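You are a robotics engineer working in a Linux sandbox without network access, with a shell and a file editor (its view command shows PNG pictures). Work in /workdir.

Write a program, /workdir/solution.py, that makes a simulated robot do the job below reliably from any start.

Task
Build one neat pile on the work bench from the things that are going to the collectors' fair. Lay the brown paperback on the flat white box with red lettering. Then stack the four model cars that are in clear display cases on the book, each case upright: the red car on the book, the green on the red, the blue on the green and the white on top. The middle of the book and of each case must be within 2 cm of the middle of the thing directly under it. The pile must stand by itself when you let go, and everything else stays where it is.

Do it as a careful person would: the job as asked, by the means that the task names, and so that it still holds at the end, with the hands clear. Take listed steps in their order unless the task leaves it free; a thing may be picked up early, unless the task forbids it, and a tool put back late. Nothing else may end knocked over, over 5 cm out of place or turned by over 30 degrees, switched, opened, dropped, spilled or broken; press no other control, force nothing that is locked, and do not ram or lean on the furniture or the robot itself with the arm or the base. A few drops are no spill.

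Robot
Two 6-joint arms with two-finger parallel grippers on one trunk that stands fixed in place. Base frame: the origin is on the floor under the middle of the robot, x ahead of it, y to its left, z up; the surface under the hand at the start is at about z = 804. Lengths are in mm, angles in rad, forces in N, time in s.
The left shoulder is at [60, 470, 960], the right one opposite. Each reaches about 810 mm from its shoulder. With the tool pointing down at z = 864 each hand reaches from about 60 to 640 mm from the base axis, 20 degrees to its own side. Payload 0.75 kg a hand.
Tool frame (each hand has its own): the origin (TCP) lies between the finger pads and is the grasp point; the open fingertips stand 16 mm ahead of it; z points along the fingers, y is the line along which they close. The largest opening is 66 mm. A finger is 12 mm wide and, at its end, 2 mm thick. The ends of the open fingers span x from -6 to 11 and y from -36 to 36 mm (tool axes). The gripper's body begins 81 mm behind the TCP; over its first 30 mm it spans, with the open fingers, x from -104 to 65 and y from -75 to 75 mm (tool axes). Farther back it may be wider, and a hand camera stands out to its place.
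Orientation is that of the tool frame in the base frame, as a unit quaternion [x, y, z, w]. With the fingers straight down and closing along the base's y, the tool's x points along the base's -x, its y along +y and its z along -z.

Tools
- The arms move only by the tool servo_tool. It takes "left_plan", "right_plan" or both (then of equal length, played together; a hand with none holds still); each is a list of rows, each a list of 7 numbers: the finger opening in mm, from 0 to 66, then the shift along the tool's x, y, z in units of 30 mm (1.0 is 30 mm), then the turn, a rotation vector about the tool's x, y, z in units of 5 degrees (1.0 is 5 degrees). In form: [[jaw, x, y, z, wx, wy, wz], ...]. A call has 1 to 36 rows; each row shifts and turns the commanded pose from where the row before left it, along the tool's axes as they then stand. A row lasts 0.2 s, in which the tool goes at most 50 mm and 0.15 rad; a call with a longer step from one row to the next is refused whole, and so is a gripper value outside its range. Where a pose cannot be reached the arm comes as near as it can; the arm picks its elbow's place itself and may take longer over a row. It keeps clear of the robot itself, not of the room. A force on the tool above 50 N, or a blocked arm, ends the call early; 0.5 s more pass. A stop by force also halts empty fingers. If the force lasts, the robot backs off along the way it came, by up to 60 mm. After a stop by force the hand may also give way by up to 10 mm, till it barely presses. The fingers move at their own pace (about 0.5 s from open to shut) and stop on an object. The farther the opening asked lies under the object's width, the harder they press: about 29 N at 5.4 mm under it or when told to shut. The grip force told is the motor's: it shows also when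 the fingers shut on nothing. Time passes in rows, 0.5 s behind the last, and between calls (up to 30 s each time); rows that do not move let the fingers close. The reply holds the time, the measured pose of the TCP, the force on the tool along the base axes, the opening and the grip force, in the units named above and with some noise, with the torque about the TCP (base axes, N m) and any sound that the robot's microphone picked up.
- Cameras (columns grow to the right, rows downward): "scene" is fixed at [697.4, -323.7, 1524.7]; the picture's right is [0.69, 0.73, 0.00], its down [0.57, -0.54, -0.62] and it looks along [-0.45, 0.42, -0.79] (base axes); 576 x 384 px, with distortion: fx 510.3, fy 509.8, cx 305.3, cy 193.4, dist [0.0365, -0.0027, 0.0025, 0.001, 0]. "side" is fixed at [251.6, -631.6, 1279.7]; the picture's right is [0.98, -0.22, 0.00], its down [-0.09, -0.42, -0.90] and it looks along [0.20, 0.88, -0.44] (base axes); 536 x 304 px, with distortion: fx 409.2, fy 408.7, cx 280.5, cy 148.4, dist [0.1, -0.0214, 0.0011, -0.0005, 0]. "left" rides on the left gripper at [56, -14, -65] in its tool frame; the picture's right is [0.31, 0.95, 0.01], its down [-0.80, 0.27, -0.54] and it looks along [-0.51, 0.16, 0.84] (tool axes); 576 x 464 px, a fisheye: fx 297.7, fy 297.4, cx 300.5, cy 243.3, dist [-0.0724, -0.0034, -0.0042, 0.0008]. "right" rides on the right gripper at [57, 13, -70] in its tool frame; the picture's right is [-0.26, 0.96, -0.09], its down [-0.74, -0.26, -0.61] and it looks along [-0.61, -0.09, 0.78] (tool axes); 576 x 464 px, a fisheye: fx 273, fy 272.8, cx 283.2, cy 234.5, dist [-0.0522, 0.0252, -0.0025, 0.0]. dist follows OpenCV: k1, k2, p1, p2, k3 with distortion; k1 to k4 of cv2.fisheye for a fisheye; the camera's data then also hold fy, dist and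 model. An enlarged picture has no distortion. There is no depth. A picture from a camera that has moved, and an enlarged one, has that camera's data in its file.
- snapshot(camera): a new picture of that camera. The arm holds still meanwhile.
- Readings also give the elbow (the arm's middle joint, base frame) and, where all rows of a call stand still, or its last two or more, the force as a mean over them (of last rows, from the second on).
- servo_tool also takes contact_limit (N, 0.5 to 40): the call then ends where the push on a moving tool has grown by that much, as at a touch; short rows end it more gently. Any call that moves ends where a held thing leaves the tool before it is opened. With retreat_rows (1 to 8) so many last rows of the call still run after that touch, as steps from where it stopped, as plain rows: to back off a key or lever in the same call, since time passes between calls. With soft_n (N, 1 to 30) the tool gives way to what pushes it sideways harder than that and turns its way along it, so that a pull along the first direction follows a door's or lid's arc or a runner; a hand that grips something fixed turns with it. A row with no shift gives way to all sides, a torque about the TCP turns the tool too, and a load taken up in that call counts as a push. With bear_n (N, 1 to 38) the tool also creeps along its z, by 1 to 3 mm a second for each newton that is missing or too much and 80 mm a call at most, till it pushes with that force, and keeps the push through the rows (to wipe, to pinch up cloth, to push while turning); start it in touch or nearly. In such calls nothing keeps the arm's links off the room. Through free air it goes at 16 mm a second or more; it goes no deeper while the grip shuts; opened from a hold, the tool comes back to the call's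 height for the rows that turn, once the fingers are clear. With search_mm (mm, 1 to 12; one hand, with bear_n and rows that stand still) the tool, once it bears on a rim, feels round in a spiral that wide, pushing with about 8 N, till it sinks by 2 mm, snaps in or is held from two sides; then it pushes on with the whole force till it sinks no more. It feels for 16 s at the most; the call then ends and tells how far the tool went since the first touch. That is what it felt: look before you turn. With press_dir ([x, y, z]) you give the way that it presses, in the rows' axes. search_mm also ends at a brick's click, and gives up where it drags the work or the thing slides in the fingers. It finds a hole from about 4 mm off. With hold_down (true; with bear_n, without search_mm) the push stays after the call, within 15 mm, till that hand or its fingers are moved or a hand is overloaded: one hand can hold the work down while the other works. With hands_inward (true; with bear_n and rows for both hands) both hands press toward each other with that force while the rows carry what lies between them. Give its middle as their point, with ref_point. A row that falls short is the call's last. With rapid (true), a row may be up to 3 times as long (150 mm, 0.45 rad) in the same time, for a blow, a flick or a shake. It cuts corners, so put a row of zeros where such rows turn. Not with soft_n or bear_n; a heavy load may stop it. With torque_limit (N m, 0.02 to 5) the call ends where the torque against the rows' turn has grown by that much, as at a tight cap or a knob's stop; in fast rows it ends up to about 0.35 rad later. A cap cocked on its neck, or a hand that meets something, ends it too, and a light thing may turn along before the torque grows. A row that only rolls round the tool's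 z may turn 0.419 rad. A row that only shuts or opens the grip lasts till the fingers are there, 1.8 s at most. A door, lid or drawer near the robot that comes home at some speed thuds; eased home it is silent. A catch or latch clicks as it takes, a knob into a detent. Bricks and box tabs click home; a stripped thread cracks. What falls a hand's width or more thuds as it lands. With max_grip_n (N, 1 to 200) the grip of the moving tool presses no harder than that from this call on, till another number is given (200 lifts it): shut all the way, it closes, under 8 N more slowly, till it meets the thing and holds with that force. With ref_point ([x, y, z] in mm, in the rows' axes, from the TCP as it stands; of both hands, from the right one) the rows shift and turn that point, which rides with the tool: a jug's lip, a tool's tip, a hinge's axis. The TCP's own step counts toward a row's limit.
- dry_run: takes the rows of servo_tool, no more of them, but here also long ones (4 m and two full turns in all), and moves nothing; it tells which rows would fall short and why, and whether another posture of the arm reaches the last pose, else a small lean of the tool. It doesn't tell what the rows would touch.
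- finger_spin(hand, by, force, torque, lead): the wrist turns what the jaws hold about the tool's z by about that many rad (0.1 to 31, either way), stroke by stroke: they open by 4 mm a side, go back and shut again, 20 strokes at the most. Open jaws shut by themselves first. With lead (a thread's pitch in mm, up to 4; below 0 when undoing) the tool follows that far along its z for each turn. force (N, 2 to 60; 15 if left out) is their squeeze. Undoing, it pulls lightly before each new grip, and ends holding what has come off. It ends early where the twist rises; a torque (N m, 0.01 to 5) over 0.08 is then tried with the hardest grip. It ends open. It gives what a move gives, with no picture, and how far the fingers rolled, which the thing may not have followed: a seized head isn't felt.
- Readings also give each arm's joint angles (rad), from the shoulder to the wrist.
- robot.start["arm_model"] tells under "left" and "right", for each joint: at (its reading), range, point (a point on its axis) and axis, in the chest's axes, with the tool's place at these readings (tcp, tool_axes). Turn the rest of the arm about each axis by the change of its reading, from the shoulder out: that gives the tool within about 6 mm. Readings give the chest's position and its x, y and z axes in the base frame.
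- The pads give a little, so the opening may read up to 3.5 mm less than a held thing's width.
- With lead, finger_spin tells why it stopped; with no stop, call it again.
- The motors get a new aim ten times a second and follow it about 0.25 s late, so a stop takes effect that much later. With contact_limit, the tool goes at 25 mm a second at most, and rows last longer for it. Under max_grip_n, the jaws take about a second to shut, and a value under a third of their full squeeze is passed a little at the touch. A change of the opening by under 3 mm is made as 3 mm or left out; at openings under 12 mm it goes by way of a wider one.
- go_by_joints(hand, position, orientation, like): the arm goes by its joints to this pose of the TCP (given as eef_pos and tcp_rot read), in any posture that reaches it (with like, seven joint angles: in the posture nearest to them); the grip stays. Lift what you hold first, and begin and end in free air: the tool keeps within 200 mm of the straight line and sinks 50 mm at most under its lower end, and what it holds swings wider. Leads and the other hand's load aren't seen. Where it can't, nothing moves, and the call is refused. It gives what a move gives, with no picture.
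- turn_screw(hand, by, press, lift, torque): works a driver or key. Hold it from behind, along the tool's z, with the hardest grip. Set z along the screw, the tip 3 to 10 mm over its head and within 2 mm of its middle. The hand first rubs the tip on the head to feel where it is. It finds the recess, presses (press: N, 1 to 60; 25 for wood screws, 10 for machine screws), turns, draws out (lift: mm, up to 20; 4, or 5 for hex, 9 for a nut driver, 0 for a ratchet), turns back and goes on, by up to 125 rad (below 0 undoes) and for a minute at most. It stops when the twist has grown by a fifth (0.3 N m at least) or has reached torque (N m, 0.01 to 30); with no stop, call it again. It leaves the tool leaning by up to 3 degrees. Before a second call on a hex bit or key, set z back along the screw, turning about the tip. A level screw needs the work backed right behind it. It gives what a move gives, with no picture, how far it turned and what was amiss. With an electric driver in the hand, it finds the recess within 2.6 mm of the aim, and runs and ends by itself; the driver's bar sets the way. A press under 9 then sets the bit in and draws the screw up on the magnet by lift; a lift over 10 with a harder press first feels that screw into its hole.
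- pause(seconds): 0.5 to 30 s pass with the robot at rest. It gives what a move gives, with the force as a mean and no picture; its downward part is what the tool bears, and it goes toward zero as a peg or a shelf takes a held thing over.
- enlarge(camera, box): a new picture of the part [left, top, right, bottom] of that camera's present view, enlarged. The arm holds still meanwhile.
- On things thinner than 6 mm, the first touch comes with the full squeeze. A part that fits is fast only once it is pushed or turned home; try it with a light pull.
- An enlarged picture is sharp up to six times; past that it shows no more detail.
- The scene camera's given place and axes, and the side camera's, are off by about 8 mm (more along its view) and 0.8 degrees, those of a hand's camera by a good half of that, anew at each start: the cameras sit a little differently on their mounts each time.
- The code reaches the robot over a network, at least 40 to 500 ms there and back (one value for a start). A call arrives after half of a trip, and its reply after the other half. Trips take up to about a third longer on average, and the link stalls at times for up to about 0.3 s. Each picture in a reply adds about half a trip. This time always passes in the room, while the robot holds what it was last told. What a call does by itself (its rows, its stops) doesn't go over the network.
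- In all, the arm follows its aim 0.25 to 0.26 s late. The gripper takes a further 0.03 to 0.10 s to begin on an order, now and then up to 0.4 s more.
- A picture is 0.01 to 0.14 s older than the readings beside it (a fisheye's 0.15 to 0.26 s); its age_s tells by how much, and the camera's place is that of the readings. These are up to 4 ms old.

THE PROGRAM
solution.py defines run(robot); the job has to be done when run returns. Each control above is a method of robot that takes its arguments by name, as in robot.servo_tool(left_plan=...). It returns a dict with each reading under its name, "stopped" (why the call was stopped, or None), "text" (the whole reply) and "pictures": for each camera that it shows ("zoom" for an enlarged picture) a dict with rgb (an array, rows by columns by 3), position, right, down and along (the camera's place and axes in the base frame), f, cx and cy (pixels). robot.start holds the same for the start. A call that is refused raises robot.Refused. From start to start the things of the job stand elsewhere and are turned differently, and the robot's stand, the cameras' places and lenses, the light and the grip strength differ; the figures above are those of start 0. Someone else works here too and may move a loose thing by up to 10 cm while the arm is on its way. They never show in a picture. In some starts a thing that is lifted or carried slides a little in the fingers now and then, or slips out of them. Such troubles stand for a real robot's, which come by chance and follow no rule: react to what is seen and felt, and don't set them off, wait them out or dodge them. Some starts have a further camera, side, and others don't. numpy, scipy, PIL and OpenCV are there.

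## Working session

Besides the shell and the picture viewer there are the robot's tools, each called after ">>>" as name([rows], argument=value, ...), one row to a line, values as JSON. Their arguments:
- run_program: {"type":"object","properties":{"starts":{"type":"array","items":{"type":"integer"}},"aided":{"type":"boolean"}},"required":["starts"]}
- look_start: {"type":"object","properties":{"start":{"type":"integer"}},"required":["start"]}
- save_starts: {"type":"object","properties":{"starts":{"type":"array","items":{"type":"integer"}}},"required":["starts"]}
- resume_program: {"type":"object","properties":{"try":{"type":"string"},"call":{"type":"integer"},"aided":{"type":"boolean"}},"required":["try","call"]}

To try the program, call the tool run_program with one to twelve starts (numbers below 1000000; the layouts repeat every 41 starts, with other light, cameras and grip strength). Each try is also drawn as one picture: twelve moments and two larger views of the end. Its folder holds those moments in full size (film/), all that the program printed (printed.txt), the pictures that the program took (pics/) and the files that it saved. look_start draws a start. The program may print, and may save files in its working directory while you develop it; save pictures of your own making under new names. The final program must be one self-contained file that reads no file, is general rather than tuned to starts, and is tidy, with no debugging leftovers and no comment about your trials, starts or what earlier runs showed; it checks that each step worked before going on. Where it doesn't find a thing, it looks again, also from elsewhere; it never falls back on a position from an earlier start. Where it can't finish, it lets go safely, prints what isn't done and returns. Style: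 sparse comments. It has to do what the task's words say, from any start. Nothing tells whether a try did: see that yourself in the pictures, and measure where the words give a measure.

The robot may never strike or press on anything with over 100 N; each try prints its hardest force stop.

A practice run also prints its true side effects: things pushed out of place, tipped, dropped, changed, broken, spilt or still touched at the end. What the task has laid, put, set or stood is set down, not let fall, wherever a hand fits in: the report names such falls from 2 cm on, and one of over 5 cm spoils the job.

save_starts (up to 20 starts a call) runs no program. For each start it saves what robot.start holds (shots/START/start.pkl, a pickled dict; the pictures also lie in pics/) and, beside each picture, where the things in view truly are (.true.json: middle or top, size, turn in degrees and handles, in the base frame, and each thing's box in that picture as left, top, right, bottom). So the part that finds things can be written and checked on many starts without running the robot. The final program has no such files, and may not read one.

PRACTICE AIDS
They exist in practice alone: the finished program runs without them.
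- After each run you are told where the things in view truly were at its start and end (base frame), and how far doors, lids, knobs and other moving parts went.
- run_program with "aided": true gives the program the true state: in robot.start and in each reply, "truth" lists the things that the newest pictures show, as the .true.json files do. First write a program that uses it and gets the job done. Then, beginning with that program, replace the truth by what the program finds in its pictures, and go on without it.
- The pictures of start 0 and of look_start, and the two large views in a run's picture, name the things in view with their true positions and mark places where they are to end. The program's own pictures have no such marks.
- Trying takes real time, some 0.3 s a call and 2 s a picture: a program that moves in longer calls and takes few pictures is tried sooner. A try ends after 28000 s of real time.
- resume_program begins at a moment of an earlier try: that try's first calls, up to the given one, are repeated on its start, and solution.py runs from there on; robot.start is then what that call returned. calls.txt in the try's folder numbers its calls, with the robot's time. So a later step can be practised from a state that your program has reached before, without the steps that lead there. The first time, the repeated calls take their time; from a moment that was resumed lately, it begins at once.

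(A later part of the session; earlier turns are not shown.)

```bash
cd /workdir && sed -n 310,340p src/d_arm.py; sed -n 1,52p src/e_things.py; cat src/f_world.py
```

```text
        delta, cov = least_squares(residuals, delta, sigma)
    return nudged(view.given, delta), cov


def calibrate(scene, level, arms, mount_covs, sights):
    """Fits the scene camera's pose, the bench's height, the joint offsets and the mounts to the grain that
    the hands saw. sights holds (arm, read joints, ties, the scene camera's rays to the same spots)."""
    each = np.r_[np.array([1.0, 0.5, 0.5, 2.5, 2.0, 3.5]) * DEG, np.ones(6)]
    sigma = np.r_[[8] * 3, [0.8 * DEG] * 3, 8, each, each]
    roots = [np.linalg.cholesky(cov + np.diag(np.repeat([0.3, 0.02 * DEG], 3) ** 2)) for cov in mount_covs]

    def of_arm(x, arm):
        i = arms.index(arm)
        part = x[7 + 12 * i:19 + 12 * i]
        return part[:6], nudged(arm.mount, roots[i] @ part[6:])

    def residuals(x):
        errors = []
        for arm, read, ties, rays in sights:
            offset, mount = of_arm(x, arm)
            spots = on_level(nudged(scene, x[:6]), rays, level + x[6])
            errors.append(0.4 * tie_errors(arm.chain(read + offset)[0] @ mount, ties, level + x[6], spots))
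        return np.concatenate(errors), x / sigma

    x, _ = least_squares(residuals, np.zeros(len(sigma)), sigma, 25)
    for arm in arms:
        arm.calibrated, arm.mount = of_arm(x, arm)
        arm.offset = arm.calibrated.copy()
    return nudged(scene, x[:6]), level + x[6]


# ---------------------------------------------------------------- things

class Thing:
    """A cuboid of the job: x is its length and z its top's normal. The edges that show best are those of its slab."""

    def __init__(self, name, pose):
        self.name, self.pose, self.cased = name, pose, name in CARS
        size, slab, rise = {"box": ((120, 90, 30), (120, 90, 26), 0), "book": ((178, 112, 22), (178, 110.5, 21), 0)}.get(
            name, ((102, 50, 47), (101.3, 49.5, 5.5), -19.3))
        self.half, self.slab, self.rise = np.array(size) / 2, np.array(slab) / 2, rise

    def at(self, pose):
        other = copy.copy(self)
        other.pose = pose
        return other

    @property
    def centre(self):
        return self.pose[:3, 3]

    @property
    def top(self):
        return self.centre[2] + np.abs(self.pose[2, :3]) @ self.half

    @property
    def bottom(self):
        return 2 * self.centre[2] - self.top

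    @property
    def level(self):
        return self.pose[2, 2] > np.cos(4 * DEG)

    @property
    def corners(self):
        return apply(self.pose, CORNERS * self.half)

    @property
    def surface(self):
        return apply(self.pose, skin(self.half, 10))

    def distance(self, points):
        """Signed distance of the points from the thing."""
        out = np.abs((points - self.centre) @ self.pose[:3, :3]) - self.half
        return np.linalg.norm(np.maximum(out, 0), axis=-1) + np.minimum(out.max(-1), 0)

    def hides(self, eye, points):
        a, b = ((p - self.centre) @ self.pose[:3, :3] for p in (eye, points))
        ends = (np.array([-self.half, self.half])[:, None] - a) / np.where(np.abs(b - a) < 1e-6, 1e-6, b - a)
        return np.maximum(ends.min(0).max(1), 0) < np.minimum(ends.max(0).min(1), 0.99)

    def solids(self):
        """The parts that cannot be seen through: the slab and the car on it."""
# ---------------------------------------------------------------- room to move

CLUTTER_HEIGHT = 57.0
PLATE_FRONT, PLATE_TOP, GUARD_FRONT = 150.0, 837.0, 167.0
HAND_BLOCKS = (((-23, -75, -108), (21, 75, -81)), ((21, -16, -118), (65, 16, -92)), ((40, -26, -92), (66, 26, -58)),
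               ((-36, -26, -150), (26, 26, -108)), ((-104, -26, -150), (-36, 26, -106)), ((-32, -32, -232), (32, 32, -150)))


@functools.lru_cache(maxsize=None)
def hand_points(jaw):
    """Points on the hand's surface, each with the room that it needs."""
    parts = [skin(np.subtract(high, low) / 2, 16) + np.add(high, low) / 2 for low, high in HAND_BLOCKS]
    for s in (1, -1):
        sections = finger_sections(jaw, s)
        sections = np.concatenate([sections, (sections + np.roll(sections, 1, 1)) / 2], 1)
        parts += [np.linspace(a, b, n, endpoint=False).reshape(-1, 3) for a, b, n in zip(sections, sections[1:], (12, 2, 3))]
    points = np.concatenate(parts)
    return np.c_[points, np.interp(-points[:, 2], (10, 81, 200), (1.5, 6, 10))]


def load_points(thing, grip, room, sag=0):
    """The same for a held thing, which may come to hang lower by sag; grip is the tool's pose in the thing's axes."""
    points = apply(inverse(grip), skin(thing.half + sag / 2 * UP, 16) - sag / 2 * UP)
    return np.c_[points, np.full(len(points), room)]


def above(across, height):
    """Distance from a block, given the distance from its footprint and the height over its top."""
    return np.hypot(np.maximum(across, 0), np.maximum(height, 0)) + np.minimum(np.maximum(across, height), 0)


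class World:
    """The things of the job, and the rest as blocks wherever the bench's bare wood was not seen."""

    def __init__(self, bench, things, views, failed_grasps):
        self.bench, self.things, self.failed_grasps = bench, things, failed_grasps
        self.bare = self.seen = self.lids = 0
        self.slack = 0.0
        self.note(views)

    def note(self, views):
        grid = bench_grid(self.bench.level, 2)
        points, shape = grid.reshape(-1, 3), grid.shape[:2]
        book, under, beside = self.things.get("book"), 0, np.full(len(points), np.inf)
        if book:
            under = ((book.centre - points) @ book.pose[:3, 2] - book.half[2]) / max(book.pose[2, 2], 0.1)
            beside = book.distance(points + under[:, None] * UP)
        for view in views:
            pixels, ray = view.project(points), points - view.eye
            span = np.linalg.norm(ray, axis=1)
            good = view.sees(pixels) & (view.focal[0] / span > 0.5) & (-ray[:, 2] / span > 0.3)
            for thing in self.things.values():
                if not thing.cased or thing.top > self.bench.level + 60:
                    good &= ~thing.hides(view.eye, points)
            light, red, _ = view.sample(pixels, view.tint).T
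            shadow = (beside < 25) & (light < -0.15) & (np.abs(red - 0.22) < 0.22)
            self.bare, self.seen = self.bare + (good & (shadow | (view.sample(pixels, view.wood) > 0))), self.seen + good

        def stray_black(view):
            image = blackness(view)
            for known in self.things.values():
                cv2.fillConvexPoly(image, cv2.convexHull(np.round(view.project(known.corners)).astype(np.int32)), 0)
            return image

        lids = ndimage.binary_opening(blend(views, grid + 44 * UP, stray_black)[..., 0] > 0.3, np.ones((7, 7))).ravel()
        self.lids = self.lids | (lids & (len(views) > 8))
        for thing in self.things.values():
            self.bare[thing.distance(points + 6 * UP) < 5] += 100
        taken = (self.lids > 0) | (self.bare < np.maximum(np.clip(self.seen // 2, 1, 2), 0.36 * self.seen))
        height = np.where(taken & (self.bench.inset(points) > 6 + 70 * self.lids), CLUTTER_HEIGHT, 0)
        hidden = (beside < 4) & (self.seen == 0)
        height = np.where(beside < 4, np.minimum(height, under * ((under > 8) & ~hidden)), height)
        blocked = ndimage.binary_opening(height.reshape(shape) > 0, np.ones((4, 4)))
        patches = ndimage.label(ndimage.binary_dilation(blocked, iterations=3))[0] * blocked
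        blocked &= (np.bincount(patches.ravel()) > 65)[patches]
        outside, nearest = ndimage.distance_transform_edt(~blocked, 2, return_indices=True)
        self.across = np.where(blocked, 1 - ndimage.distance_transform_edt(blocked, 2), outside - 1)
        self.height = height.reshape(shape)[tuple(nearest)] + self.bench.level
        self.hidden = ndimage.distance_transform_edt(hidden.reshape(shape), 2)

    def having(self, *things, without=(), slack=None):
        """A variant of this world; with slack 1 the margins that a plan keeps in reserve are given up."""
        other = copy.copy(self)
        other.slack = self.slack if slack is None else slack
        other.things = {t.name: t for t in (*self.things.values(), *things) if t.name not in without}
        return other

    def cells(self, points):
        cells = np.clip((points[..., :2] - BENCH_CORNER) / 2 + 0.5, 0, np.subtract(self.across.shape, 1)).astype(int)
        return cells[..., 0], cells[..., 1]

    def doubt(self, points):
        """How deep the points reach into the part under the book that no picture showed."""
        return self.hidden[self.cells(points)].max()

    def clearance(self, points, without=()):
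        z, cells = points[..., 2], self.cells(points)
        room = [above(self.across[cells], z - self.height[cells]), above(-self.bench.inset(points) - 8, z - self.bench.level),
                above(points[..., 0] - PLATE_FRONT, z - PLATE_TOP)]
        return np.min(room + [thing.distance(points) for name, thing in self.things.items() if name not in without], 0)

    def gap(self, poses, points, without=()):
        """The least room to spare for the tool's points over the poses."""
        poses = np.reshape(poses, (-1, 4, 4))
        placed = points[:, :3] @ poses[:, :3, :3].transpose(0, 2, 1) + poses[:, None, :3, 3]
        return (self.clearance(placed, without) - points[:, 3]).min() + 3 * self.slack


def arm_gap(world, arm, q):
    """The hand's room to spare from its own arm and the robot's post, and the forearm's from the things."""
    pose, _, (shoulder, _, elbow, wrist, _, _) = arm.chain(q)
    points = apply(pose, hand_points(OPEN)[:, :3][hand_points(OPEN)[:, 2] > -151][::3])
    room = [world.clearance(np.linspace(wrist, elbow, 10)).min() - 52]
    for a, b, radius in ((elbow, wrist + 40 * unit(elbow - wrist), 30), (shoulder, elbow, 60),
                         (shoulder - 130 * UP, shoulder, 110), (800 * UP, 1600 * UP, 80)):
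        share = np.clip((points - a) @ (b - a) / np.sum((b - a) ** 2), 0, 1)
        room.append(np.linalg.norm(points - a - share[:, None] * (b - a), axis=1).min() - radius)
    return min(room) + 8 * world.slack


def guard_gap(pose):
    """The hand's distance from the zone round the robot's plate that the arms refuse to enter."""
    x, _, z = apply(pose, hand_points(OPEN)[:, :3]).T
    return above(x - GUARD_FRONT, z - PLATE_TOP).min()


def end_posture(world, arm, q, poses):
    """The posture after going straight through the poses, or None if that comes too near to the arm's limits."""
    path, spare = arm.trace(q, poses[:1] + through(poses)), 1 - world.slack
    if path is None or np.abs(path)[:, 4].min() < 0.08 + 0.12 * spare:
        return None
    if np.any((path < arm.limits[0] + 0.1 * spare) | (path > arm.limits[1] - 0.1 * spare)):
        return None
    if max(map(arm.span, poses)) > arm.reach - 9 * spare:
        return None
    if min(guard_gap(arm.chain(q - arm.calibrated)[0]) for q in path) < 2 + 6 * spare:
        return None
    return path[-1] if all(arm_gap(world, arm, q) > 0 for q in path[::2] + path[-1:]) else None


def through(poses, step=25):
    """Evenly spaced poses along straight legs, the first left out."""
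    out = []
    for a, b in zip(poses, poses[1:]):
        gap = difference(a, b)
        count = int(max(np.linalg.norm(gap[:3]), 200 * np.linalg.norm(gap[3:])) / step) + 1
        out += [nudged(a, gap * t) for t in np.arange(1, count + 1) / count]
    return out


def joint_route(world, arm, start, goal):
    """Postures by which the empty hand gets to the goal well clear of everything, or None."""
    points = hand_points(OPEN)

    def room(a, b):
        path = np.linspace(a, b, int(np.abs(a - b).max() / 0.08) + 2)
        if min(arm_gap(world, arm, q) for q in path[1:]) < -9:
            return -np.inf
        return world.gap([arm.chain(q)[0] for q in path], points)

    wanted = min(25, room(start, start) - 3, room(goal, goal) - 3)
    if room(start, goal) > wanted:
        return [goal]
    rng = np.random.default_rng(0)
    vias = start + (goal - start) * rng.random((300, 1)) + rng.normal(size=(300, 6)) * [0.25, 0.25, 0.25, 0.5, 0.5, 0.5]
    vias = np.clip(vias - [0, 0.25, 0, 0, 0, 0], *arm.limits)
    for via in sorted(vias, key=lambda q: np.linalg.norm(q - start) + np.linalg.norm(q - goal)):
        if abs(via[4]) > 0.2 and arm.postures(arm.chain(via)[0]) and min(room(start, via), room(via, goal)) > wanted:
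            return [via, goal]
    return None


def carry_route(world, arm, q, goal, points):
    """Straight legs from the posture to the goal that keep the load clear, or None."""
    start = arm.chain(q)[0]
    top = max(start[2, 3], goal[2, 3])
    for lift, early, pull in itertools.product((0, 35, 70), (0.35, 0.0), (0, 60)):
        legs = [start]
        for share in (early, 1 - early):
            via = between(start, goal, share)
            inward = unit(arm.shoulder - via[:3, 3]) * [1, 1, 0]
            legs.append(shifted(via, (top + lift - via[2, 3]) * UP + pull * inward))
        legs.append(goal)
        if end_posture(world, arm, q, legs) is not None and world.gap(through(legs), points) > 0:
            return legs[1:]
    return None
```

```bash
cd /workdir && cat src/g_plan.py
```

```text
# ---------------------------------------------------------------- planning

LEANS = (0, 15, 28, 39, 49, 58)
CLASP_HEADINGS = (45, 135, -45, -135, 24, 156, -24, -156)

# A way in runs through hover, ready, inside, shut and lifted; a way down through above, down, released, out and away.
Way = collections.namedtuple("Way", "cost poses jaw thing")
Plan = collections.namedtuple("Plan", "cost arm grip posture way_in way_down partner", defaults=[None])


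def backed(pose, distance):
    return shifted(pose, -distance * pose[:3, 2])


def cost_of(plan):
    return plan.cost if plan else np.inf


def footprint(book):
    return apply(book.pose, lattice(book.half * [1, 1, 0], 12) + 4 * UP)


def tightness(gap):
    return np.inf if gap < 0 else max(0.0, 1 - gap / 10) ** 2 * 6


def strain(arm, thing, pose):
    stretch = arm.stretch(pose)
    excess = (stretch - 720) / 25 if thing.cased else (stretch - 660) / 15
    return max(0, excess) ** 2 + 60 * (stretch > arm.lifts_within[thing.cased])


def behind_edge(book, points, way):
    """How far the points have come since they crossed the book's edge, going that way (the book's axes)."""
    return np.min((book.half + np.sign(way) * points)[..., :2] / np.maximum(np.abs(way[:2]), 1e-6), -1)


def grips_of(thing, depths=(22, 28, 35, 43)):
    """(cost, the shut hand's pose in the thing's axes): a case by its long sides, the book by its covers."""
    grips = []
    if thing.cased:
        for lean, heading, roll, along, depth in itertools.product(LEANS, (0, np.pi), (0, np.pi), (0, -14, 14, -28, 28), (31, 20)):
            rot = tool_rot(heading, lean * DEG, roll)
            grip = frame(rot, (along, 0, thing.half[2] - depth) - rot @ (TIP - 4 * UP))
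            cost = (lean / 35) ** 2 + (along / 12) ** 2 + 5 * (depth < 25)
            grips += [(cost, grip)] if lean or not roll else []
            for tilt in (7, -7, 13, -13) if lean > 20 and depth > 25 else ():
                grips.append((cost + 3 + (tilt / 7) ** 2, turned_about(grip, 8 * UP, np.array([tilt * DEG, 0, 0]))))
        return grips
    for heading, aside, depth, roll in itertools.product(np.arange(0, 360, 15) * DEG, range(-36, 37, 12), depths, (-1, 1)):
        way, foot = rz(heading)[:, 0], rz(heading)[:, 1] * aside
        entry = behind_edge(thing, foot, way)
        tips, rot = foot + (depth - entry) * way, tool_rot(heading, np.pi / 2, roll * np.pi / 2)
        inside, twist = np.min((thing.half - np.abs(tips))[:2]), np.cross(tips, thing.pose[2, :3])[2]
        if inside > 0.7 * depths[0] and depth > entry * depths[0] / 91:
            cost = (aside / 12) ** 2 + (max(0, 1.6 * depths[0] - inside) / 6) ** 2 + (twist / 12) ** 2
            grips.append((cost, frame(rot, tips - rot @ TIP)))
    return grips


def opened(book, grip, tilt, gap):
    """The open hand, tilted down, with its lower finger just under the book where the grip holds it;
    and the same hand drawn out from under the book, tilted more where the robot's plate is in its way."""
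    way, upper = unit(grip[:3, 2] * [1, 1, 0]), np.sign(grip[2, 1])
    rot = tool_rot(np.arctan2(way[1], way[0]), np.pi / 2 - tilt, upper * np.pi / 2)
    pose = frame(rot, apply(grip, TIP) - 20 * (1 - np.cos(tilt)) * way - rot @ (TIP - [0, upper * OPEN / 2, 0]))
    sides = np.linspace(*finger_sections(OPEN, -upper)[:2, :2], 29)
    finger = apply(pose, np.r_[np.linspace(*sides[0], 7), sides.reshape(-1, 3)])
    under = finger[np.all(np.abs(finger[:, :2]) < book.half[:2] + 2, 1) | (np.arange(len(finger)) < 7)]
    pose = shifted(pose, -(under[:, 2].max() + book.half[2] + gap) * UP)
    draw = behind_edge(book, under, way).max() + 16
    out = shifted(pose, draw * (np.tan(tilt / 3) * UP - way))
    for _ in range(3):
        if guard_gap(book.pose @ out) < 16:
            out = turned_about(out, apply(out, TIP - [0, upper * OPEN / 2, 0]), np.cross(UP, way) * min(5 * DEG, (48 * DEG - tilt) / 3))
    return book.pose @ pose, book.pose @ out


def nearly_placed(world, thing):
    return thing.name == "book" and offset_on(thing, world.things["box"]) < 42


def lifted(world, thing, pose):
    height = max(50, world.bench.level + CLUTTER_HEIGHT + 15 - thing.bottom)
    return shifted(pose, (5 if nearly_placed(world, thing) else height) * UP)


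def ways_to_case(world, arms, case, grip):
    grasp, costs = case.pose @ grip, {}
    ready = shifted(grasp, (case.top + 16 + OPEN / 2 * abs(grasp[2, 1]) - apply(grasp, TIP)[2]) * UP)
    if not any(arm.postures(grasp) and arm.postures(ready) for arm in arms):
        return []
    for jaw in (OPEN, 61.0, 57.0) if abs(grip[2, 1]) < 0.01 else (OPEN,):
        points = hand_points(jaw)
        firm, loose = world.gap(grasp, points, CARS), world.gap(grasp, points, [case.name])
        if firm > 0 and loose > -9:
            ends = world.gap(grasp, points[points[:, 2] > 15], [case.name])
            costs[jaw] = tightness(2 * firm) + tightness(ends + 2.5) * 2 + max(0, -loose) + (OPEN - jaw) / 4
        if loose > 6:
            break
    poses = [backed(ready, 50), ready, grasp, grasp, lifted(world, case, grasp)]
    return [Way(costs[jaw], poses, jaw, case) for jaw in sorted(costs, key=costs.get)[:1]]


def ways_in(world, arms, thing, grip):
    if thing.cased:
        return ways_to_case(world, arms, thing, grip)
    grasp, ways = thing.pose @ grip, []
    for tilt in (6, 12, 18, 25, 32, 39):
        inside, ready = opened(thing, grip, tilt * DEG, 5)
        if any(arm.postures(inside) and arm.postures(ready) for arm in arms):
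            hover = shifted(ready, 90 * UP - 20 * unit(ready[:3, 2] * [1, 1, 0]))
            gap = world.gap([inside, between(inside, ready, 0.5), ready, between(ready, hover, 0.4)], hand_points(OPEN), ["book"])
            shut = pivoted(thing, grip, min(0.6 * tilt + 4, 22) * DEG, thing)
            gap = min(gap, world.gap(shut, hand_points(22.0), ["book"]))
            cost = tightness(gap + 2) + (tilt / 20) ** 2 + world.doubt(apply(grasp, TIP)) / 5
            ways.append(Way(cost, [hover, ready, inside, shut, lifted(world, thing, shut)], OPEN, thing))
            if gap > 8:
                break
    return ways


def far_side(thing, tool):
    """The outward normal of the thing's side that the tool points to."""
    return max((s * thing.pose[:3, i] for i in (0, 1) for s in (1, -1)), key=lambda v: v @ tool[:3, 2])


def pivoted(book, grip, angle, support):
    """The hand that holds its side of the book raised, while the far side rests on the support's edge."""
    outward, normal = far_side(support, book.pose @ grip), book.pose[:3, 2]
    reach = min(((thing.corners - book.centre) @ outward).max() for thing in (support, book))
    return turned_about(book.pose @ grip, book.centre + reach * outward - book.half[2] * normal, angle * np.cross(normal, outward))


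def ways_down(world, arms, thing, grip, support):
    """Ways to set the thing down where its pose says. The book's far side lands first, and its held side overhangs."""
    if thing.cased:
        down = thing.pose @ grip
        out = backed(down, min(75, (thing.top + 12 - apply(down, TIP)[2]) / max(0.1, -down[2, 2])))
        if not any(arm.postures(down) and arm.postures(shifted(down, 28 * UP)) for arm in arms):
            return []
        cost = tightness(2 * world.gap([down, out], hand_points(OPEN), [thing.name]))
        return [Way(cost + extra, [shifted(down, height * UP), down, down, out, shifted(backed(out, 30), 10 * UP)], OPEN, thing)
                for extra, height in ((0, 46), (1.5, 28))]
    ways, beneath = [], ["book", support.name]
    tips = apply(thing.pose @ grip, TIP + np.outer((-6, 6), (1, 0, 0))) * [1, 1, 0]
    for offset in range(0, 31, 2):
        book = thing.at(shifted(thing.pose, -offset * far_side(support, thing.pose @ grip)))
        if support.distance(tips + book.centre - thing.centre + support.centre[2] * UP).min() > 4.5:
            break
    else:
        return []
    options = []
    for slope in (12, 14.5, 17, 20):
        down = pivoted(book, grip, slope * DEG, support)
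        if any(arm.postures(down) for arm in arms) and not (options and options[-1][0] > 4):
            options.append((world.gap(down, hand_points(22.0), beneath), slope, down))
    if not options:
        return []
    room, slope, down = max(options)
    room = min(room, world.clearance(footprint(book), beneath).min() - 3)
    cost = ((slope - 12) / 4) ** 2 + (offset / 12) ** 2 + 4 * (offset > 11) + world.doubt(footprint(book)) / 8
    for tilt in (19, 25, 31, 37) if room > 0 else ():
        released, out = opened(book, grip, tilt * DEG, 5.5)
        away = shifted(out, 90 * UP - 20 * unit(out[:3, 2] * [1, 1, 0]))
        gap = world.gap([between(down, released, 0.8), released, out, between(out, away, 0.4)], hand_points(OPEN), beneath)
        if world.gap(released, hand_points(OPEN), ["book"]) > 0:
            poses = [shifted(down, 55 * UP), down, released, out, away]
            hand = np.concatenate([apply(pose, hand_points(OPEN)[:, :3]) for pose in poses[1:4]])
            doubt = world.doubt(hand[hand[:, 2] < world.bench.level + CLUTTER_HEIGHT])
            ways.append(Way(cost + tightness(min(gap, room)) + (tilt / 25) ** 2 + doubt / 3, poses, OPEN, book))
        if gap > 8:
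            break
    return sorted(ways, key=lambda way: way.cost)[:3]


def route_down(world, arm, q, grip, way, sag=0):
    """The legs that carry the thing to the start of the way down, if the arm can go on from there."""
    world, start = world.having(without=[way.thing.name]), arm.chain(q)[0]
    if np.linalg.norm(difference(start, way.poses[1]) * [1, 1, 1, 60, 60, 200]) < 50:
        return end_posture(world, arm, q, [start] + way.poses[1:]) is not None and [start]
    if all(end_posture(world, arm, p, way.poses) is None for p in arm.postures(way.poses[0]) if p[4] * q[4] > 0):
        return None
    points = np.r_[hand_points(50.0 if way.thing.cased else 22.0), load_points(way.thing, grip, 8, sag)]
    return carry_route(world, arm, q, way.poses[0], points)


def all_ways_down(world, arms, thing, grip, goals, support):
    ways = (way._replace(cost=way.cost + extra) for extra, pose in goals for way in ways_down(world, arms, thing.at(pose), grip, support))
    return sorted((way for way in ways if way.cost < np.inf), key=lambda way: way.cost)


def plan_transfer(world, arms, thing, goals, support=None, grips=None):
    """The cheapest plan to take the thing to one of the goals, which are (cost, pose); None if there is none."""
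    least, best = min((extra for extra, _ in goals), default=np.inf), None
    for cost, grip in sorted(grips_of(thing) if grips is None else grips, key=lambda g: g[0]):
        cost += 8 * sum(np.linalg.norm(difference(thing.pose @ grip, pose) * [1, 1, 1, 60, 60, 60]) < 25 for pose in world.failed_grasps)
        budget = (best.cost - 1 if best else 1e3) - cost
        entries = [way for way in ways_in(world, arms, thing, grip) if way.cost + least < budget] if least < budget else []
        wanted = [goal for goal in goals if any(goal[0] + way.cost < budget for way in entries)]
        pairs = itertools.product(entries, all_ways_down(world, arms, thing, grip, wanted, support))
        for way_in, way_down in sorted(pairs, key=lambda pair: pair[0].cost + pair[1].cost):
            for slack, arm in itertools.product((0, 0.7), arms):
                total = cost + way_in.cost + way_down.cost + 4 * slack + strain(arm, thing, way_in.poses[-1])
                room = world.having(slack=max(slack, world.slack))
                for posture in arm.postures(way_in.poses[0]) if total < cost_of(best) else ():
                    q = end_posture(room, arm, posture, way_in.poses) if arm.postures(way_down.poses[0]) else None
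                    if q is not None and route_down(room, arm, q, grip, way_down):
                        best = Plan(total, arm, grip, posture, way_in, way_down)
    return best


def plan_push(world, arms, book, shift, support=None):
    """The cheapest plan to slide the flat book with both fingertips, square to one of its sides; None if there is none."""
    way, best, beneath = unit(shift), None, ["book"] + ([support.name] if support else [])
    room = [world.clearance(footprint(book) + step, beneath).min() for step in np.linspace(0 * shift, shift, 16)]
    if min(room) < min(room[0] - 1.5, 3):
        return None
    for lean, roll, jaw in itertools.product((35, 55, 15, -5, -25), (0, np.pi), (OPEN, 40.0, 20.0)):
        rot = tool_rot(np.arctan2(way[1], way[0]), lean * DEG, roll)
        touch = frame(rot, book.centre - rot @ TIP)
        points = apply(touch, hand_points(jaw)[:, :3])
        touch = shifted(touch, ((book.corners @ way).min() - (points[points[:, 2] < book.top + 2] @ way).max()) * way)
        ready, end, out = (shifted(touch, step) for step in (-12 * way, shift, shift - 12 * way))
        poses = [shifted(ready, 80 * UP), ready, end, out, shifted(out, 80 * UP)]
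        cost = tightness(2 * world.gap(through(poses), hand_points(jaw), ["book"])) + ((lean - 35) / 40) ** 2 + (OPEN - jaw) / 15 + roll
        for arm in arms:
            for posture in arm.postures(poses[0]) if cost < cost_of(best) else ():
                if end_posture(world, arm, posture, poses) is not None:
                    best = Plan(cost, arm, None, posture, Way(cost, poses, jaw, book), Way(0, [], jaw, book.at(shifted(book.pose, shift))))
    return best


def plan_clasp_side(world, arm, book, way, path):
    """One hand's part in carrying the book along the path: it faces that way (the book's axes),
    with a corner of the book wedged between its pads."""
    best, gate = None, np.sign(way) * (CLASP_JAW / 2 * np.abs(way[[1, 0, 2]]) - book.half)
    for lean, roll in itertools.product((30, 18, 41, 52), (0, np.pi)):
        rot = tool_rot(np.arctan2(way[1], way[0]), lean * DEG, roll)
        touch = frame(rot, gate + UP - rot @ (TIP + [6 if roll else -6, 0, 0]))
        ready, out = (pose @ shifted(touch, 8 * UP - 10 * np.sign(way)) for pose in (path[0], path[-1]))
        poses = [shifted(ready, 70 * UP), ready, *(np.array(path[:1] + through(path)) @ touch), out, shifted(out, 70 * UP)]
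        spare = arm.reach - max(map(arm.span, poses[2:-2]))
        if (lean < 25 and not roll) or spare < 16 or not (arm.postures(ready) and arm.postures(out)):
            continue
        cost = ((lean - 30) / 20) ** 2 + (max(0, 45 - spare) / 12) ** 2
        cost += tightness(2 * world.gap(through(poses), hand_points(CLASP_JAW), ["book"]))
        for slack, posture in itertools.product((0, 0.7), arm.postures(poses[0])):
            total, room = cost + 4 * slack, world.having(slack=max(slack, world.slack))
            if total < cost_of(best) and end_posture(room, arm, posture, poses) is not None:
                best = Plan(total, arm, touch, posture, Way(0, poses[:3], CLASP_JAW, book), Way(0, [path[2] @ touch, *poses[-3:]], OPEN, book.at(path[-1])))
    return best


def clasp_path(book, goal, height):
    """Up to the height, across and down again."""
    return [book.pose, *(shifted(pose, (height - pose[2, 3]) * UP) for pose in (book.pose, goal)), goal]


def plan_clasp(world, arms, book, goals, support):
    """The cheapest plan to carry the book between both hands' fingertips; None if there is none."""
    best = None
    points = load_points(book, np.eye(4), 12)
    for lift, heading, (extra, goal) in itertools.product((30, 52, 85), CLASP_HEADINGS, goals):
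        way, path = rz(heading * DEG)[:, 0], clasp_path(book, goal, goal[2, 3] + lift)
        room = world.clearance(footprint(book.at(goal)), ["book", support.name]).min() - 3
        cost = extra + 25 * (not book.level) + 9 * (heading % 45 > 0) + (lift - 30) / 10 + tightness(room)
        if max(book.pose[1, :3] @ way, goal[1, :3] @ way) > -0.3 or cost >= cost_of(best):
            continue
        left = world.gap(through(path[1:3]), points, ["book"]) > 0 and plan_clasp_side(world, arms[0], book, way, path)
        right = left and plan_clasp_side(world, arms[1], book, -way, path)
        if right and cost + left.cost + right.cost < cost_of(best):
            best = left._replace(cost=cost + left.cost + right.cost, partner=right)
    return best


# ---------------------------------------------------------------- what to do next

def resting_on(thing, support, yaw):
    return frame(rz(yaw), (*support.centre[:2], support.centre[2] + support.half[2] + thing.half[2]))


def offset_on(thing, support):
    """How far the thing's middle is from the support's; infinite unless it lies flat on it."""
    miss = thing.centre - resting_on(thing, support, 0)[:3, 3]
    return np.hypot(*miss[:2]) if thing.level and abs(miss[2]) < 8 else np.inf


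def pile_count(things):
    """How many things of the pile, from the box up, are in their places."""
    for count, name in enumerate(PILE):
        if name not in things or (count and offset_on(things[name], things[PILE[count - 1]]) > 16.5):
            return count
    return len(PILE)


def reach_table(arms, poses, spare=12):
    """For each pose of a case: at which of the leans each arm's wrist gets to it, from one end or the other."""
    poses, leans, table = np.reshape(poses, (-1, 4, 4)), np.outer((1, -1), LEANS).ravel() * DEG, []
    for arm in arms:
        wrists = (arm.links[2] + 12) * np.c_[np.sin(leans), 0 * leans, np.cos(leans)] + 25 * UP
        span = np.linalg.norm(wrists @ poses[:, :3, :3].transpose(0, 2, 1) + poses[:, None, :3, 3] - arm.shoulder, axis=2)
        table.append(((span > 230) & (span < arm.reach - spare)).reshape(len(poses), 2, -1).any(1))
    return np.concatenate(table, 1)


def pile_goals(world, arms, thing, support):
    """Poses on the support, the neatest cheapest. The lowest case sets the way that all of them face."""
    goals = []
    for turn in range(0, 360, 30):
        pose = resting_on(thing, support, yaw_of(support.pose) + turn * DEG)
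        cost = (25 if support.cased else 5) * (turn % 180 > 0) + 9 * (turn % 90 > 0)
        for level, name in enumerate(CARS[1:] if thing.name == CARS[0] else (), 1):
            there = reach_table(arms, shifted(pose, 2 * level * thing.half[2] * UP))
            here = reach_table(arms, world.things[name].pose) if name in world.things else there
            cost += 30 * (not there.any()) + 2 * (not (here & there).any())
        goals.append((cost, pose))
    least = min(cost for cost, _ in goals)
    return [(cost - least, pose) for cost, pose in goals]


def bench_goals(world, arms, case, keep_clear=None, onward=None, book=None):
    """Free places on the bench for the case: away from the points of keep_clear, such that it can go on
    to the pose onward, and in the open with the book lying there."""
    level = world.bench.level
    poses = np.array([frame(rz(yaw * DEG), (x, y, level + case.half[2]))
                      for x, y, yaw in itertools.product(range(270, 560, 28), range(-364, 365, 28), range(0, 180, 45))])
    points = lattice(case.half * [1, 1, 0], 26) @ poses[:, :3, :3].transpose(0, 2, 1) + poses[:, None, :3, 3] + 6 * UP
    free = (world.clearance(points, [case.name]).min(1) > 28) & (world.bench.inset(points).min(1) > 15)
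    if "box" in world.things:
        free &= np.linalg.norm((points - world.things["box"].centre)[..., :2], axis=2).min(1) > 135
    if keep_clear is not None:
        free &= cKDTree(keep_clear).query(points)[0].min(1) > 45
    table = reach_table(arms, poses)
    free &= (table & reach_table(arms, case.pose, -25)).any(1) | (not case.level)
    if onward is not None:
        free &= (table & reach_table(arms, onward)).any(1)
    if book is not None:
        free &= in_the_open(arms, book, poses, 10)
    poses, goals = poses[free], []
    cost = np.linalg.norm(poses[:, :3, 3] - case.centre, axis=1) / 150 - table[free].mean(1) * 4
    for i in np.argsort(cost):
        if len(goals) < 16 and all(np.abs(poses[i] - pose)[:2] @ [40, 40, 0, 1] @ [1, 1] > 70 for _, pose in goals):
            goals += [(cost[i] - cost.min(), poses[i] @ frame(rz(turn))) for turn in (0, np.pi)]
    return goals


def swept(plans):
    """Points of the hand and of the things where the plans bring them."""
    points = []
    for plan in plans + [plan.partner for plan in plans if plan.partner]:
        start, end = plan.way_in.thing, plan.way_down.thing
        points += [apply(pose, hand_points(OPEN)[::2, :3]) for pose in plan.way_in.poses + plan.way_down.poses]
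        points += [end.at(pose).surface for pose in (through([start.pose, end.pose]) if plan.grip is None else [end.pose])]
    return np.concatenate(points)


def plans_for_book(world, arms, book, box):
    """The steps that bring the book onto the box; one that lies on the bench may have to be slid into the open first."""
    goals = pile_goals(world, arms, book, box)
    on_bench = book.level and book.bottom < world.bench.level + 8
    plan = not on_bench and plan_transfer(world, arms, book, goals, box)
    if plan:
        return [plan if plan.cost < 60 else plan_clasp(world, arms, book, goals, box) or plan]
    routes = [[]]
    for pushes in routes:
        moved = pushes[-1].way_down.thing if pushes else book
        plan = plan_clasp(world.having(moved), arms, moved, goals, box)
        if plan:
            return pushes + [plan]
        for length, axis in itertools.product((25, -25, 60, -60, 110, -110, 170, -170), (0, 1)) if on_bench and len(pushes) < 2 else ():
            shift = length * book.pose[:3, axis] * [1, 1, 0]
            if abs(unit(shift) @ (moved.centre - book.centre)) < 10 and world.bench.inset(moved.centre + shift) > 30:
                push = plan_push(world.having(moved), arms, moved, shift)
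                routes += [pushes + [push]] if push else []
    return []


def plans_to_pile(world, arms, thing, support):
    """The steps that bring the thing onto the support, with everything else left where it is."""
    if not thing.cased:
        return plans_for_book(world, arms, thing, support)
    goals = pile_goals(world, arms, thing, support)
    direct = plan_transfer(world, arms, thing, goals, support)
    if not direct or direct.way_down.cost > 12:
        spots = bench_goals(world, arms, thing, onward=min(goals, key=lambda goal: goal[0])[1])
        for _ in range(3):
            first = plan_transfer(world, arms, thing, spots)
            if not first:
                break
            moved = first.way_down.thing
            second = plan_transfer(world.having(moved), arms, moved, goals, support)
            if second and (not direct or second.cost + 6 < direct.cost):
                return [first, second]
            spots = [spot for spot in spots if np.linalg.norm(spot[1][:3, 3] - moved.centre) > 1]
    return [direct] if direct else []


def plan_centring(world, arms, book, box):
    """Brings the book to the middle of the box: held by its very edge if possible, since a push may drag the box along."""
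    goal = resting_on(book, box, yaw_of(book.pose))
    grips = [(cost, grip) for cost, grip in grips_of(book, (12, 16, 22))
             if box.distance(apply(goal @ grip, TIP) * [1, 1, 0] + box.centre[2] * UP) > -3]
    miss = (box.centre - book.centre) @ book.pose[:3, :2]
    plan = plan_transfer(world, arms, book, [(0, goal)], box, grips)
    if plan and offset_on(plan.way_down.thing, box) < offset_on(book, box) - 4:
        return plan
    shifts = [miss[i] * book.pose[:3, i] * [1, 1, 0] for i in np.argsort(-np.abs(miss)) if abs(miss[i]) > 6.5]
    pushes = (plan_push(world, arms, book, shift, box) for shift in shifts if offset_on(book, box) > 14.5)
    return next(filter(None, pushes), None)


def in_the_open(arms, book, poses, spare=0):
    """Whether a case there is far from the book and can be taken from above."""
    steep = reach_table(arms, poses, 12 + spare).reshape(-1, 2, len(LEANS))[..., :3].any((1, 2))
    return steep & (book.distance(poses[..., :3, 3]) > 130 + spare)


def hemmed_in(world, arms, book):
    """The cases that could hardly be taken any more with the book there and the pile grown on it."""
    world, below = world.having(book), book
    for case in [world.things[name] for name in CARS]:
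        if not in_the_open(arms, book, case.pose):
            plan = plan_transfer(world, arms, case, bench_goals(world, arms, case))
            if not plan or plan.cost - plan.way_down.cost > 8:
                yield case
        below = case.at(resting_on(case, below, yaw_of(book.pose)))
        world = world.having(below)


def plan_clearing(world, arms, thing, support, loose, cost):
    """A plan that moves one of the loose cases out of the way, if the thing then gets onto the support for less than cost."""
    easier = plans_to_pile(world.having(without=loose), arms, thing, support)
    if not easier:
        return None
    points = swept(easier)
    rooms = sorted((world.things[name].distance(points).min(), name) for name in loose)
    blockers = [world.things[name] for room, name in rooms if room < 12]
    for case in blockers if max(plan.cost for plan in easier) + 3 * len(blockers) < cost else ():
        plan = plan_transfer(world, arms, case, bench_goals(world, arms, case, points))
        if plan and plan.cost < cost - 4:
            return plan
    return None


def next_plan(world, arms, moves):
    """The next step, or None. moves counts how often each thing was moved, so that no detour is made over and over."""
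    things, count = world.things, pile_count(world.things)
    book, box = things["book"], things["box"]
    strays = [things[name] for name in PILE[max(count + 1, 2):] if things[name].bottom > world.bench.level + 10]
    if strays:
        case = max(strays, key=lambda thing: thing.top)
        return plan_transfer(world, arms, case, bench_goals(world, arms, case))
    if count < 3 and moves["centring"] < 3 and nearly_placed(world, book) and offset_on(book, box) > 13:
        plan = plan_centring(world, arms, book, box)
        if plan:
            return plan
    thing, support = things[PILE[count]], things[PILE[count - 1]]
    plans = plans_to_pile(world, arms, thing, support)
    cost = max(plan.cost for plan in plans) if plans else np.inf
    loose = [name for name in PILE[count + 1:]
             if book.distance(things[name].surface).min() > 4 and moves[name] < (2 if plans else 5)]
    plan = cost > 12 and plan_clearing(world, arms, thing, support, loose, cost)
    if plans and thing is book and not plan:
        laid = plans[-1].way_down.thing
        for case in hemmed_in(world, arms, laid):
            if case.name in loose and not plan:
                plan = plan_transfer(world, arms, case, bench_goals(world, arms, case, swept(plans), book=laid))
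    return plan or next(iter(plans), None)
```

```bash
cd /workdir && cat src/h_eyes.py
```

```text
# ---------------------------------------------------------------- looking

# Left hand's places for a survey (x, y, z, lean, roll); the right hand's are their mirror images.
PARK = (250, 470, 1100, 0, 0)
SURVEY = ((370, 370, 1040, -10, 0), (490, 390, 1010, 15, 70), (590, 240, 1000, 30, 140), (440, 50, 1000, 35, -130),
          (340, 90, 1030, 10, -50), (300, 240, 1010, 0, -30))


def posture_at(arm, x, y, z, lean, roll):
    mirror = np.sign(arm.shoulder[1])
    spot = np.array([x, mirror * y, z])
    out = spot - arm.shoulder
    return next(iter(arm.postures(frame(tool_rot(np.arctan2(out[1], out[0]), lean * DEG, mirror * roll * DEG), spot))), None)


class Eyes:
    """Takes pictures and keeps the cameras, the arms and the bench's grain in one frame."""

    def __init__(self, robot, arms):
        self.robot, self.arms = robot, arms
        self.scene = View(robot.start["pictures"]["scene"], "scene")
        self.level, self.map = 802.0, None
        self.mount_covs = []
        for arm in arms:
            view = View(robot.start["pictures"][arm.hand], arm.hand)
            view.given = view.pose = inverse(arm.reading) @ view.given
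            arm.mount, cov = fit_mount(view, arm.width)
            self.mount_covs.append(cov)

    def zoom(self, box):
        view = View(self.robot.enlarge(camera="scene", box=[int(round(v)) for v in box])["pictures"]["zoom"], "scene")
        view.pose = self.scene.pose
        for arm in self.arms:
            points = arm.chain(arm.joints)[2]
            for a, b in ((points[0], points[2]), (points[2], points[3])):
                view.blank(np.r_[a + 45 * BALL, b + 45 * BALL], 2)
            for low, high in HAND_BLOCKS:
                view.blank(apply(arm.pose, np.where(CORNERS > 0, high, low) + 6 * CORNERS), 2)
            for s in (1, -1):
                view.blank(apply(arm.pose, finger_sections(arm.width, s).reshape(-1, 3)), 5)
        view.learn_wood(self.level)
        return view

    def scene_tiles(self):
        """Enlarged pictures that together cover the part of the bench within reach."""
        pixels = self.scene.project(bench_grid(self.level, 20)[2:-2, 3:-3].reshape(-1, 3))
        pixels = pixels[self.scene.sees(pixels)]
        size = np.array(self.scene.clear.shape[::-1])
        low, high = np.maximum(pixels.min(0) - 12, 0), np.minimum(pixels.max(0) + 12, size)
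        counts = np.ceil((high - low) / size * 2.3).astype(int)
        tile = (high - low) / counts
        boxes = [np.r_[np.maximum(low + tile * ij - 6, 0), np.minimum(low + tile * np.add(ij, 1) + 6, size)]
                 for ij in np.ndindex(*counts)]
        return [self.zoom(box) for box in boxes if np.all((pixels > box[:2]) & (pixels < box[2:]), 1).sum() > 12]

    def close_up(self, *things):
        """The scene camera's enlarged picture of the things as a list, empty if they are out of its view."""
        pixels = self.scene.project(np.concatenate([thing.corners for thing in things]))
        size = np.array(self.scene.clear.shape[::-1])
        middle, half = (pixels.max(0) + pixels.min(0)) / 2, np.maximum(np.ptp(pixels, axis=0) / 2 + 18, size / 8)
        low, high = np.maximum(middle - half, 0), np.minimum(middle + half, size)
        return [self.zoom(np.r_[low, high])] if np.all(high - low > 45) else []

    def hand_view(self, arm):
        arm.take(self.robot.pause(seconds=0.5))
        view = View(self.robot.snapshot(camera=arm.hand)["pictures"][arm.hand], arm.hand)
        view.pose = arm.pose @ arm.mount
        for s in (1, -1):
            sections = finger_sections(arm.width, s, 5.3)
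            view.blank(apply(arm.pose, np.linspace(sections[:2], sections[1:3], 8).reshape(-1, 3)), 4)
        view.learn_wood(self.level)
        return view

    def look(self, arm, landmark=None, others=()):
        """A picture from the hand. The arm's pose is corrected by the grain in it or, short of that, by the landmark."""
        view = self.hand_view(arm)
        ties = self.map.locate(view, (2.5, 0.6 * DEG))
        if landmark and (ties is None or len(ties[0]) < 30):
            seen, share = track(landmark, [view], spread_of(6, 4, 0.5, 0.7), others)
            dbg("landmark", share, difference(seen.pose, landmark.pose)[:3])  # dbg
            if share > 0.6:
                view.pose = landmark.pose @ inverse(seen.pose) @ view.pose
        for _ in range(2):
            arm.offset += arm.joint_step(arm.joints, difference(arm.pose, view.pose @ inverse(arm.mount)), 15)
        return view

    def first_survey(self):
        """Goes round the survey's places, calibrates everything and maps the grain."""
        for arm in self.arms:
            arm.swing(posture_at(arm, *PARK))
        tiles = self.scene_tiles()
        self.draw_map(tiles)
        views, sights = [], []
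        for arm in self.arms:
            for place in SURVEY:
                arm.swing(posture_at(arm, *place))
                view = self.hand_view(arm)
                views.append((arm, arm.read, view))
                ties = self.map.locate(view, (12, 3 * DEG))
                if ties is not None:
                    sights.append((arm, arm.read, ties, unit((ties[1] - self.scene.eye) @ self.scene.pose[:3, :3])))
            arm.swing(posture_at(arm, *PARK))
        self.scene.pose, self.level = calibrate(self.scene.pose, self.level, self.arms, self.mount_covs, sights)
        for view in tiles:
            view.pose = self.scene.pose
        self.draw_map(tiles)
        for arm, read, view in views:
            view.pose = arm.chain(read + arm.calibrated)[0] @ arm.mount
        for view in [view for _, _, view in views if self.map.locate(view, (1.5, 0.3 * DEG)) is not None]:
            self.map.add(view)
        return tiles + [view for _, _, view in views]

    def draw_map(self, views):
        self.map = GrainMap(self.level)
        for view in views:
            self.map.add(view)
```

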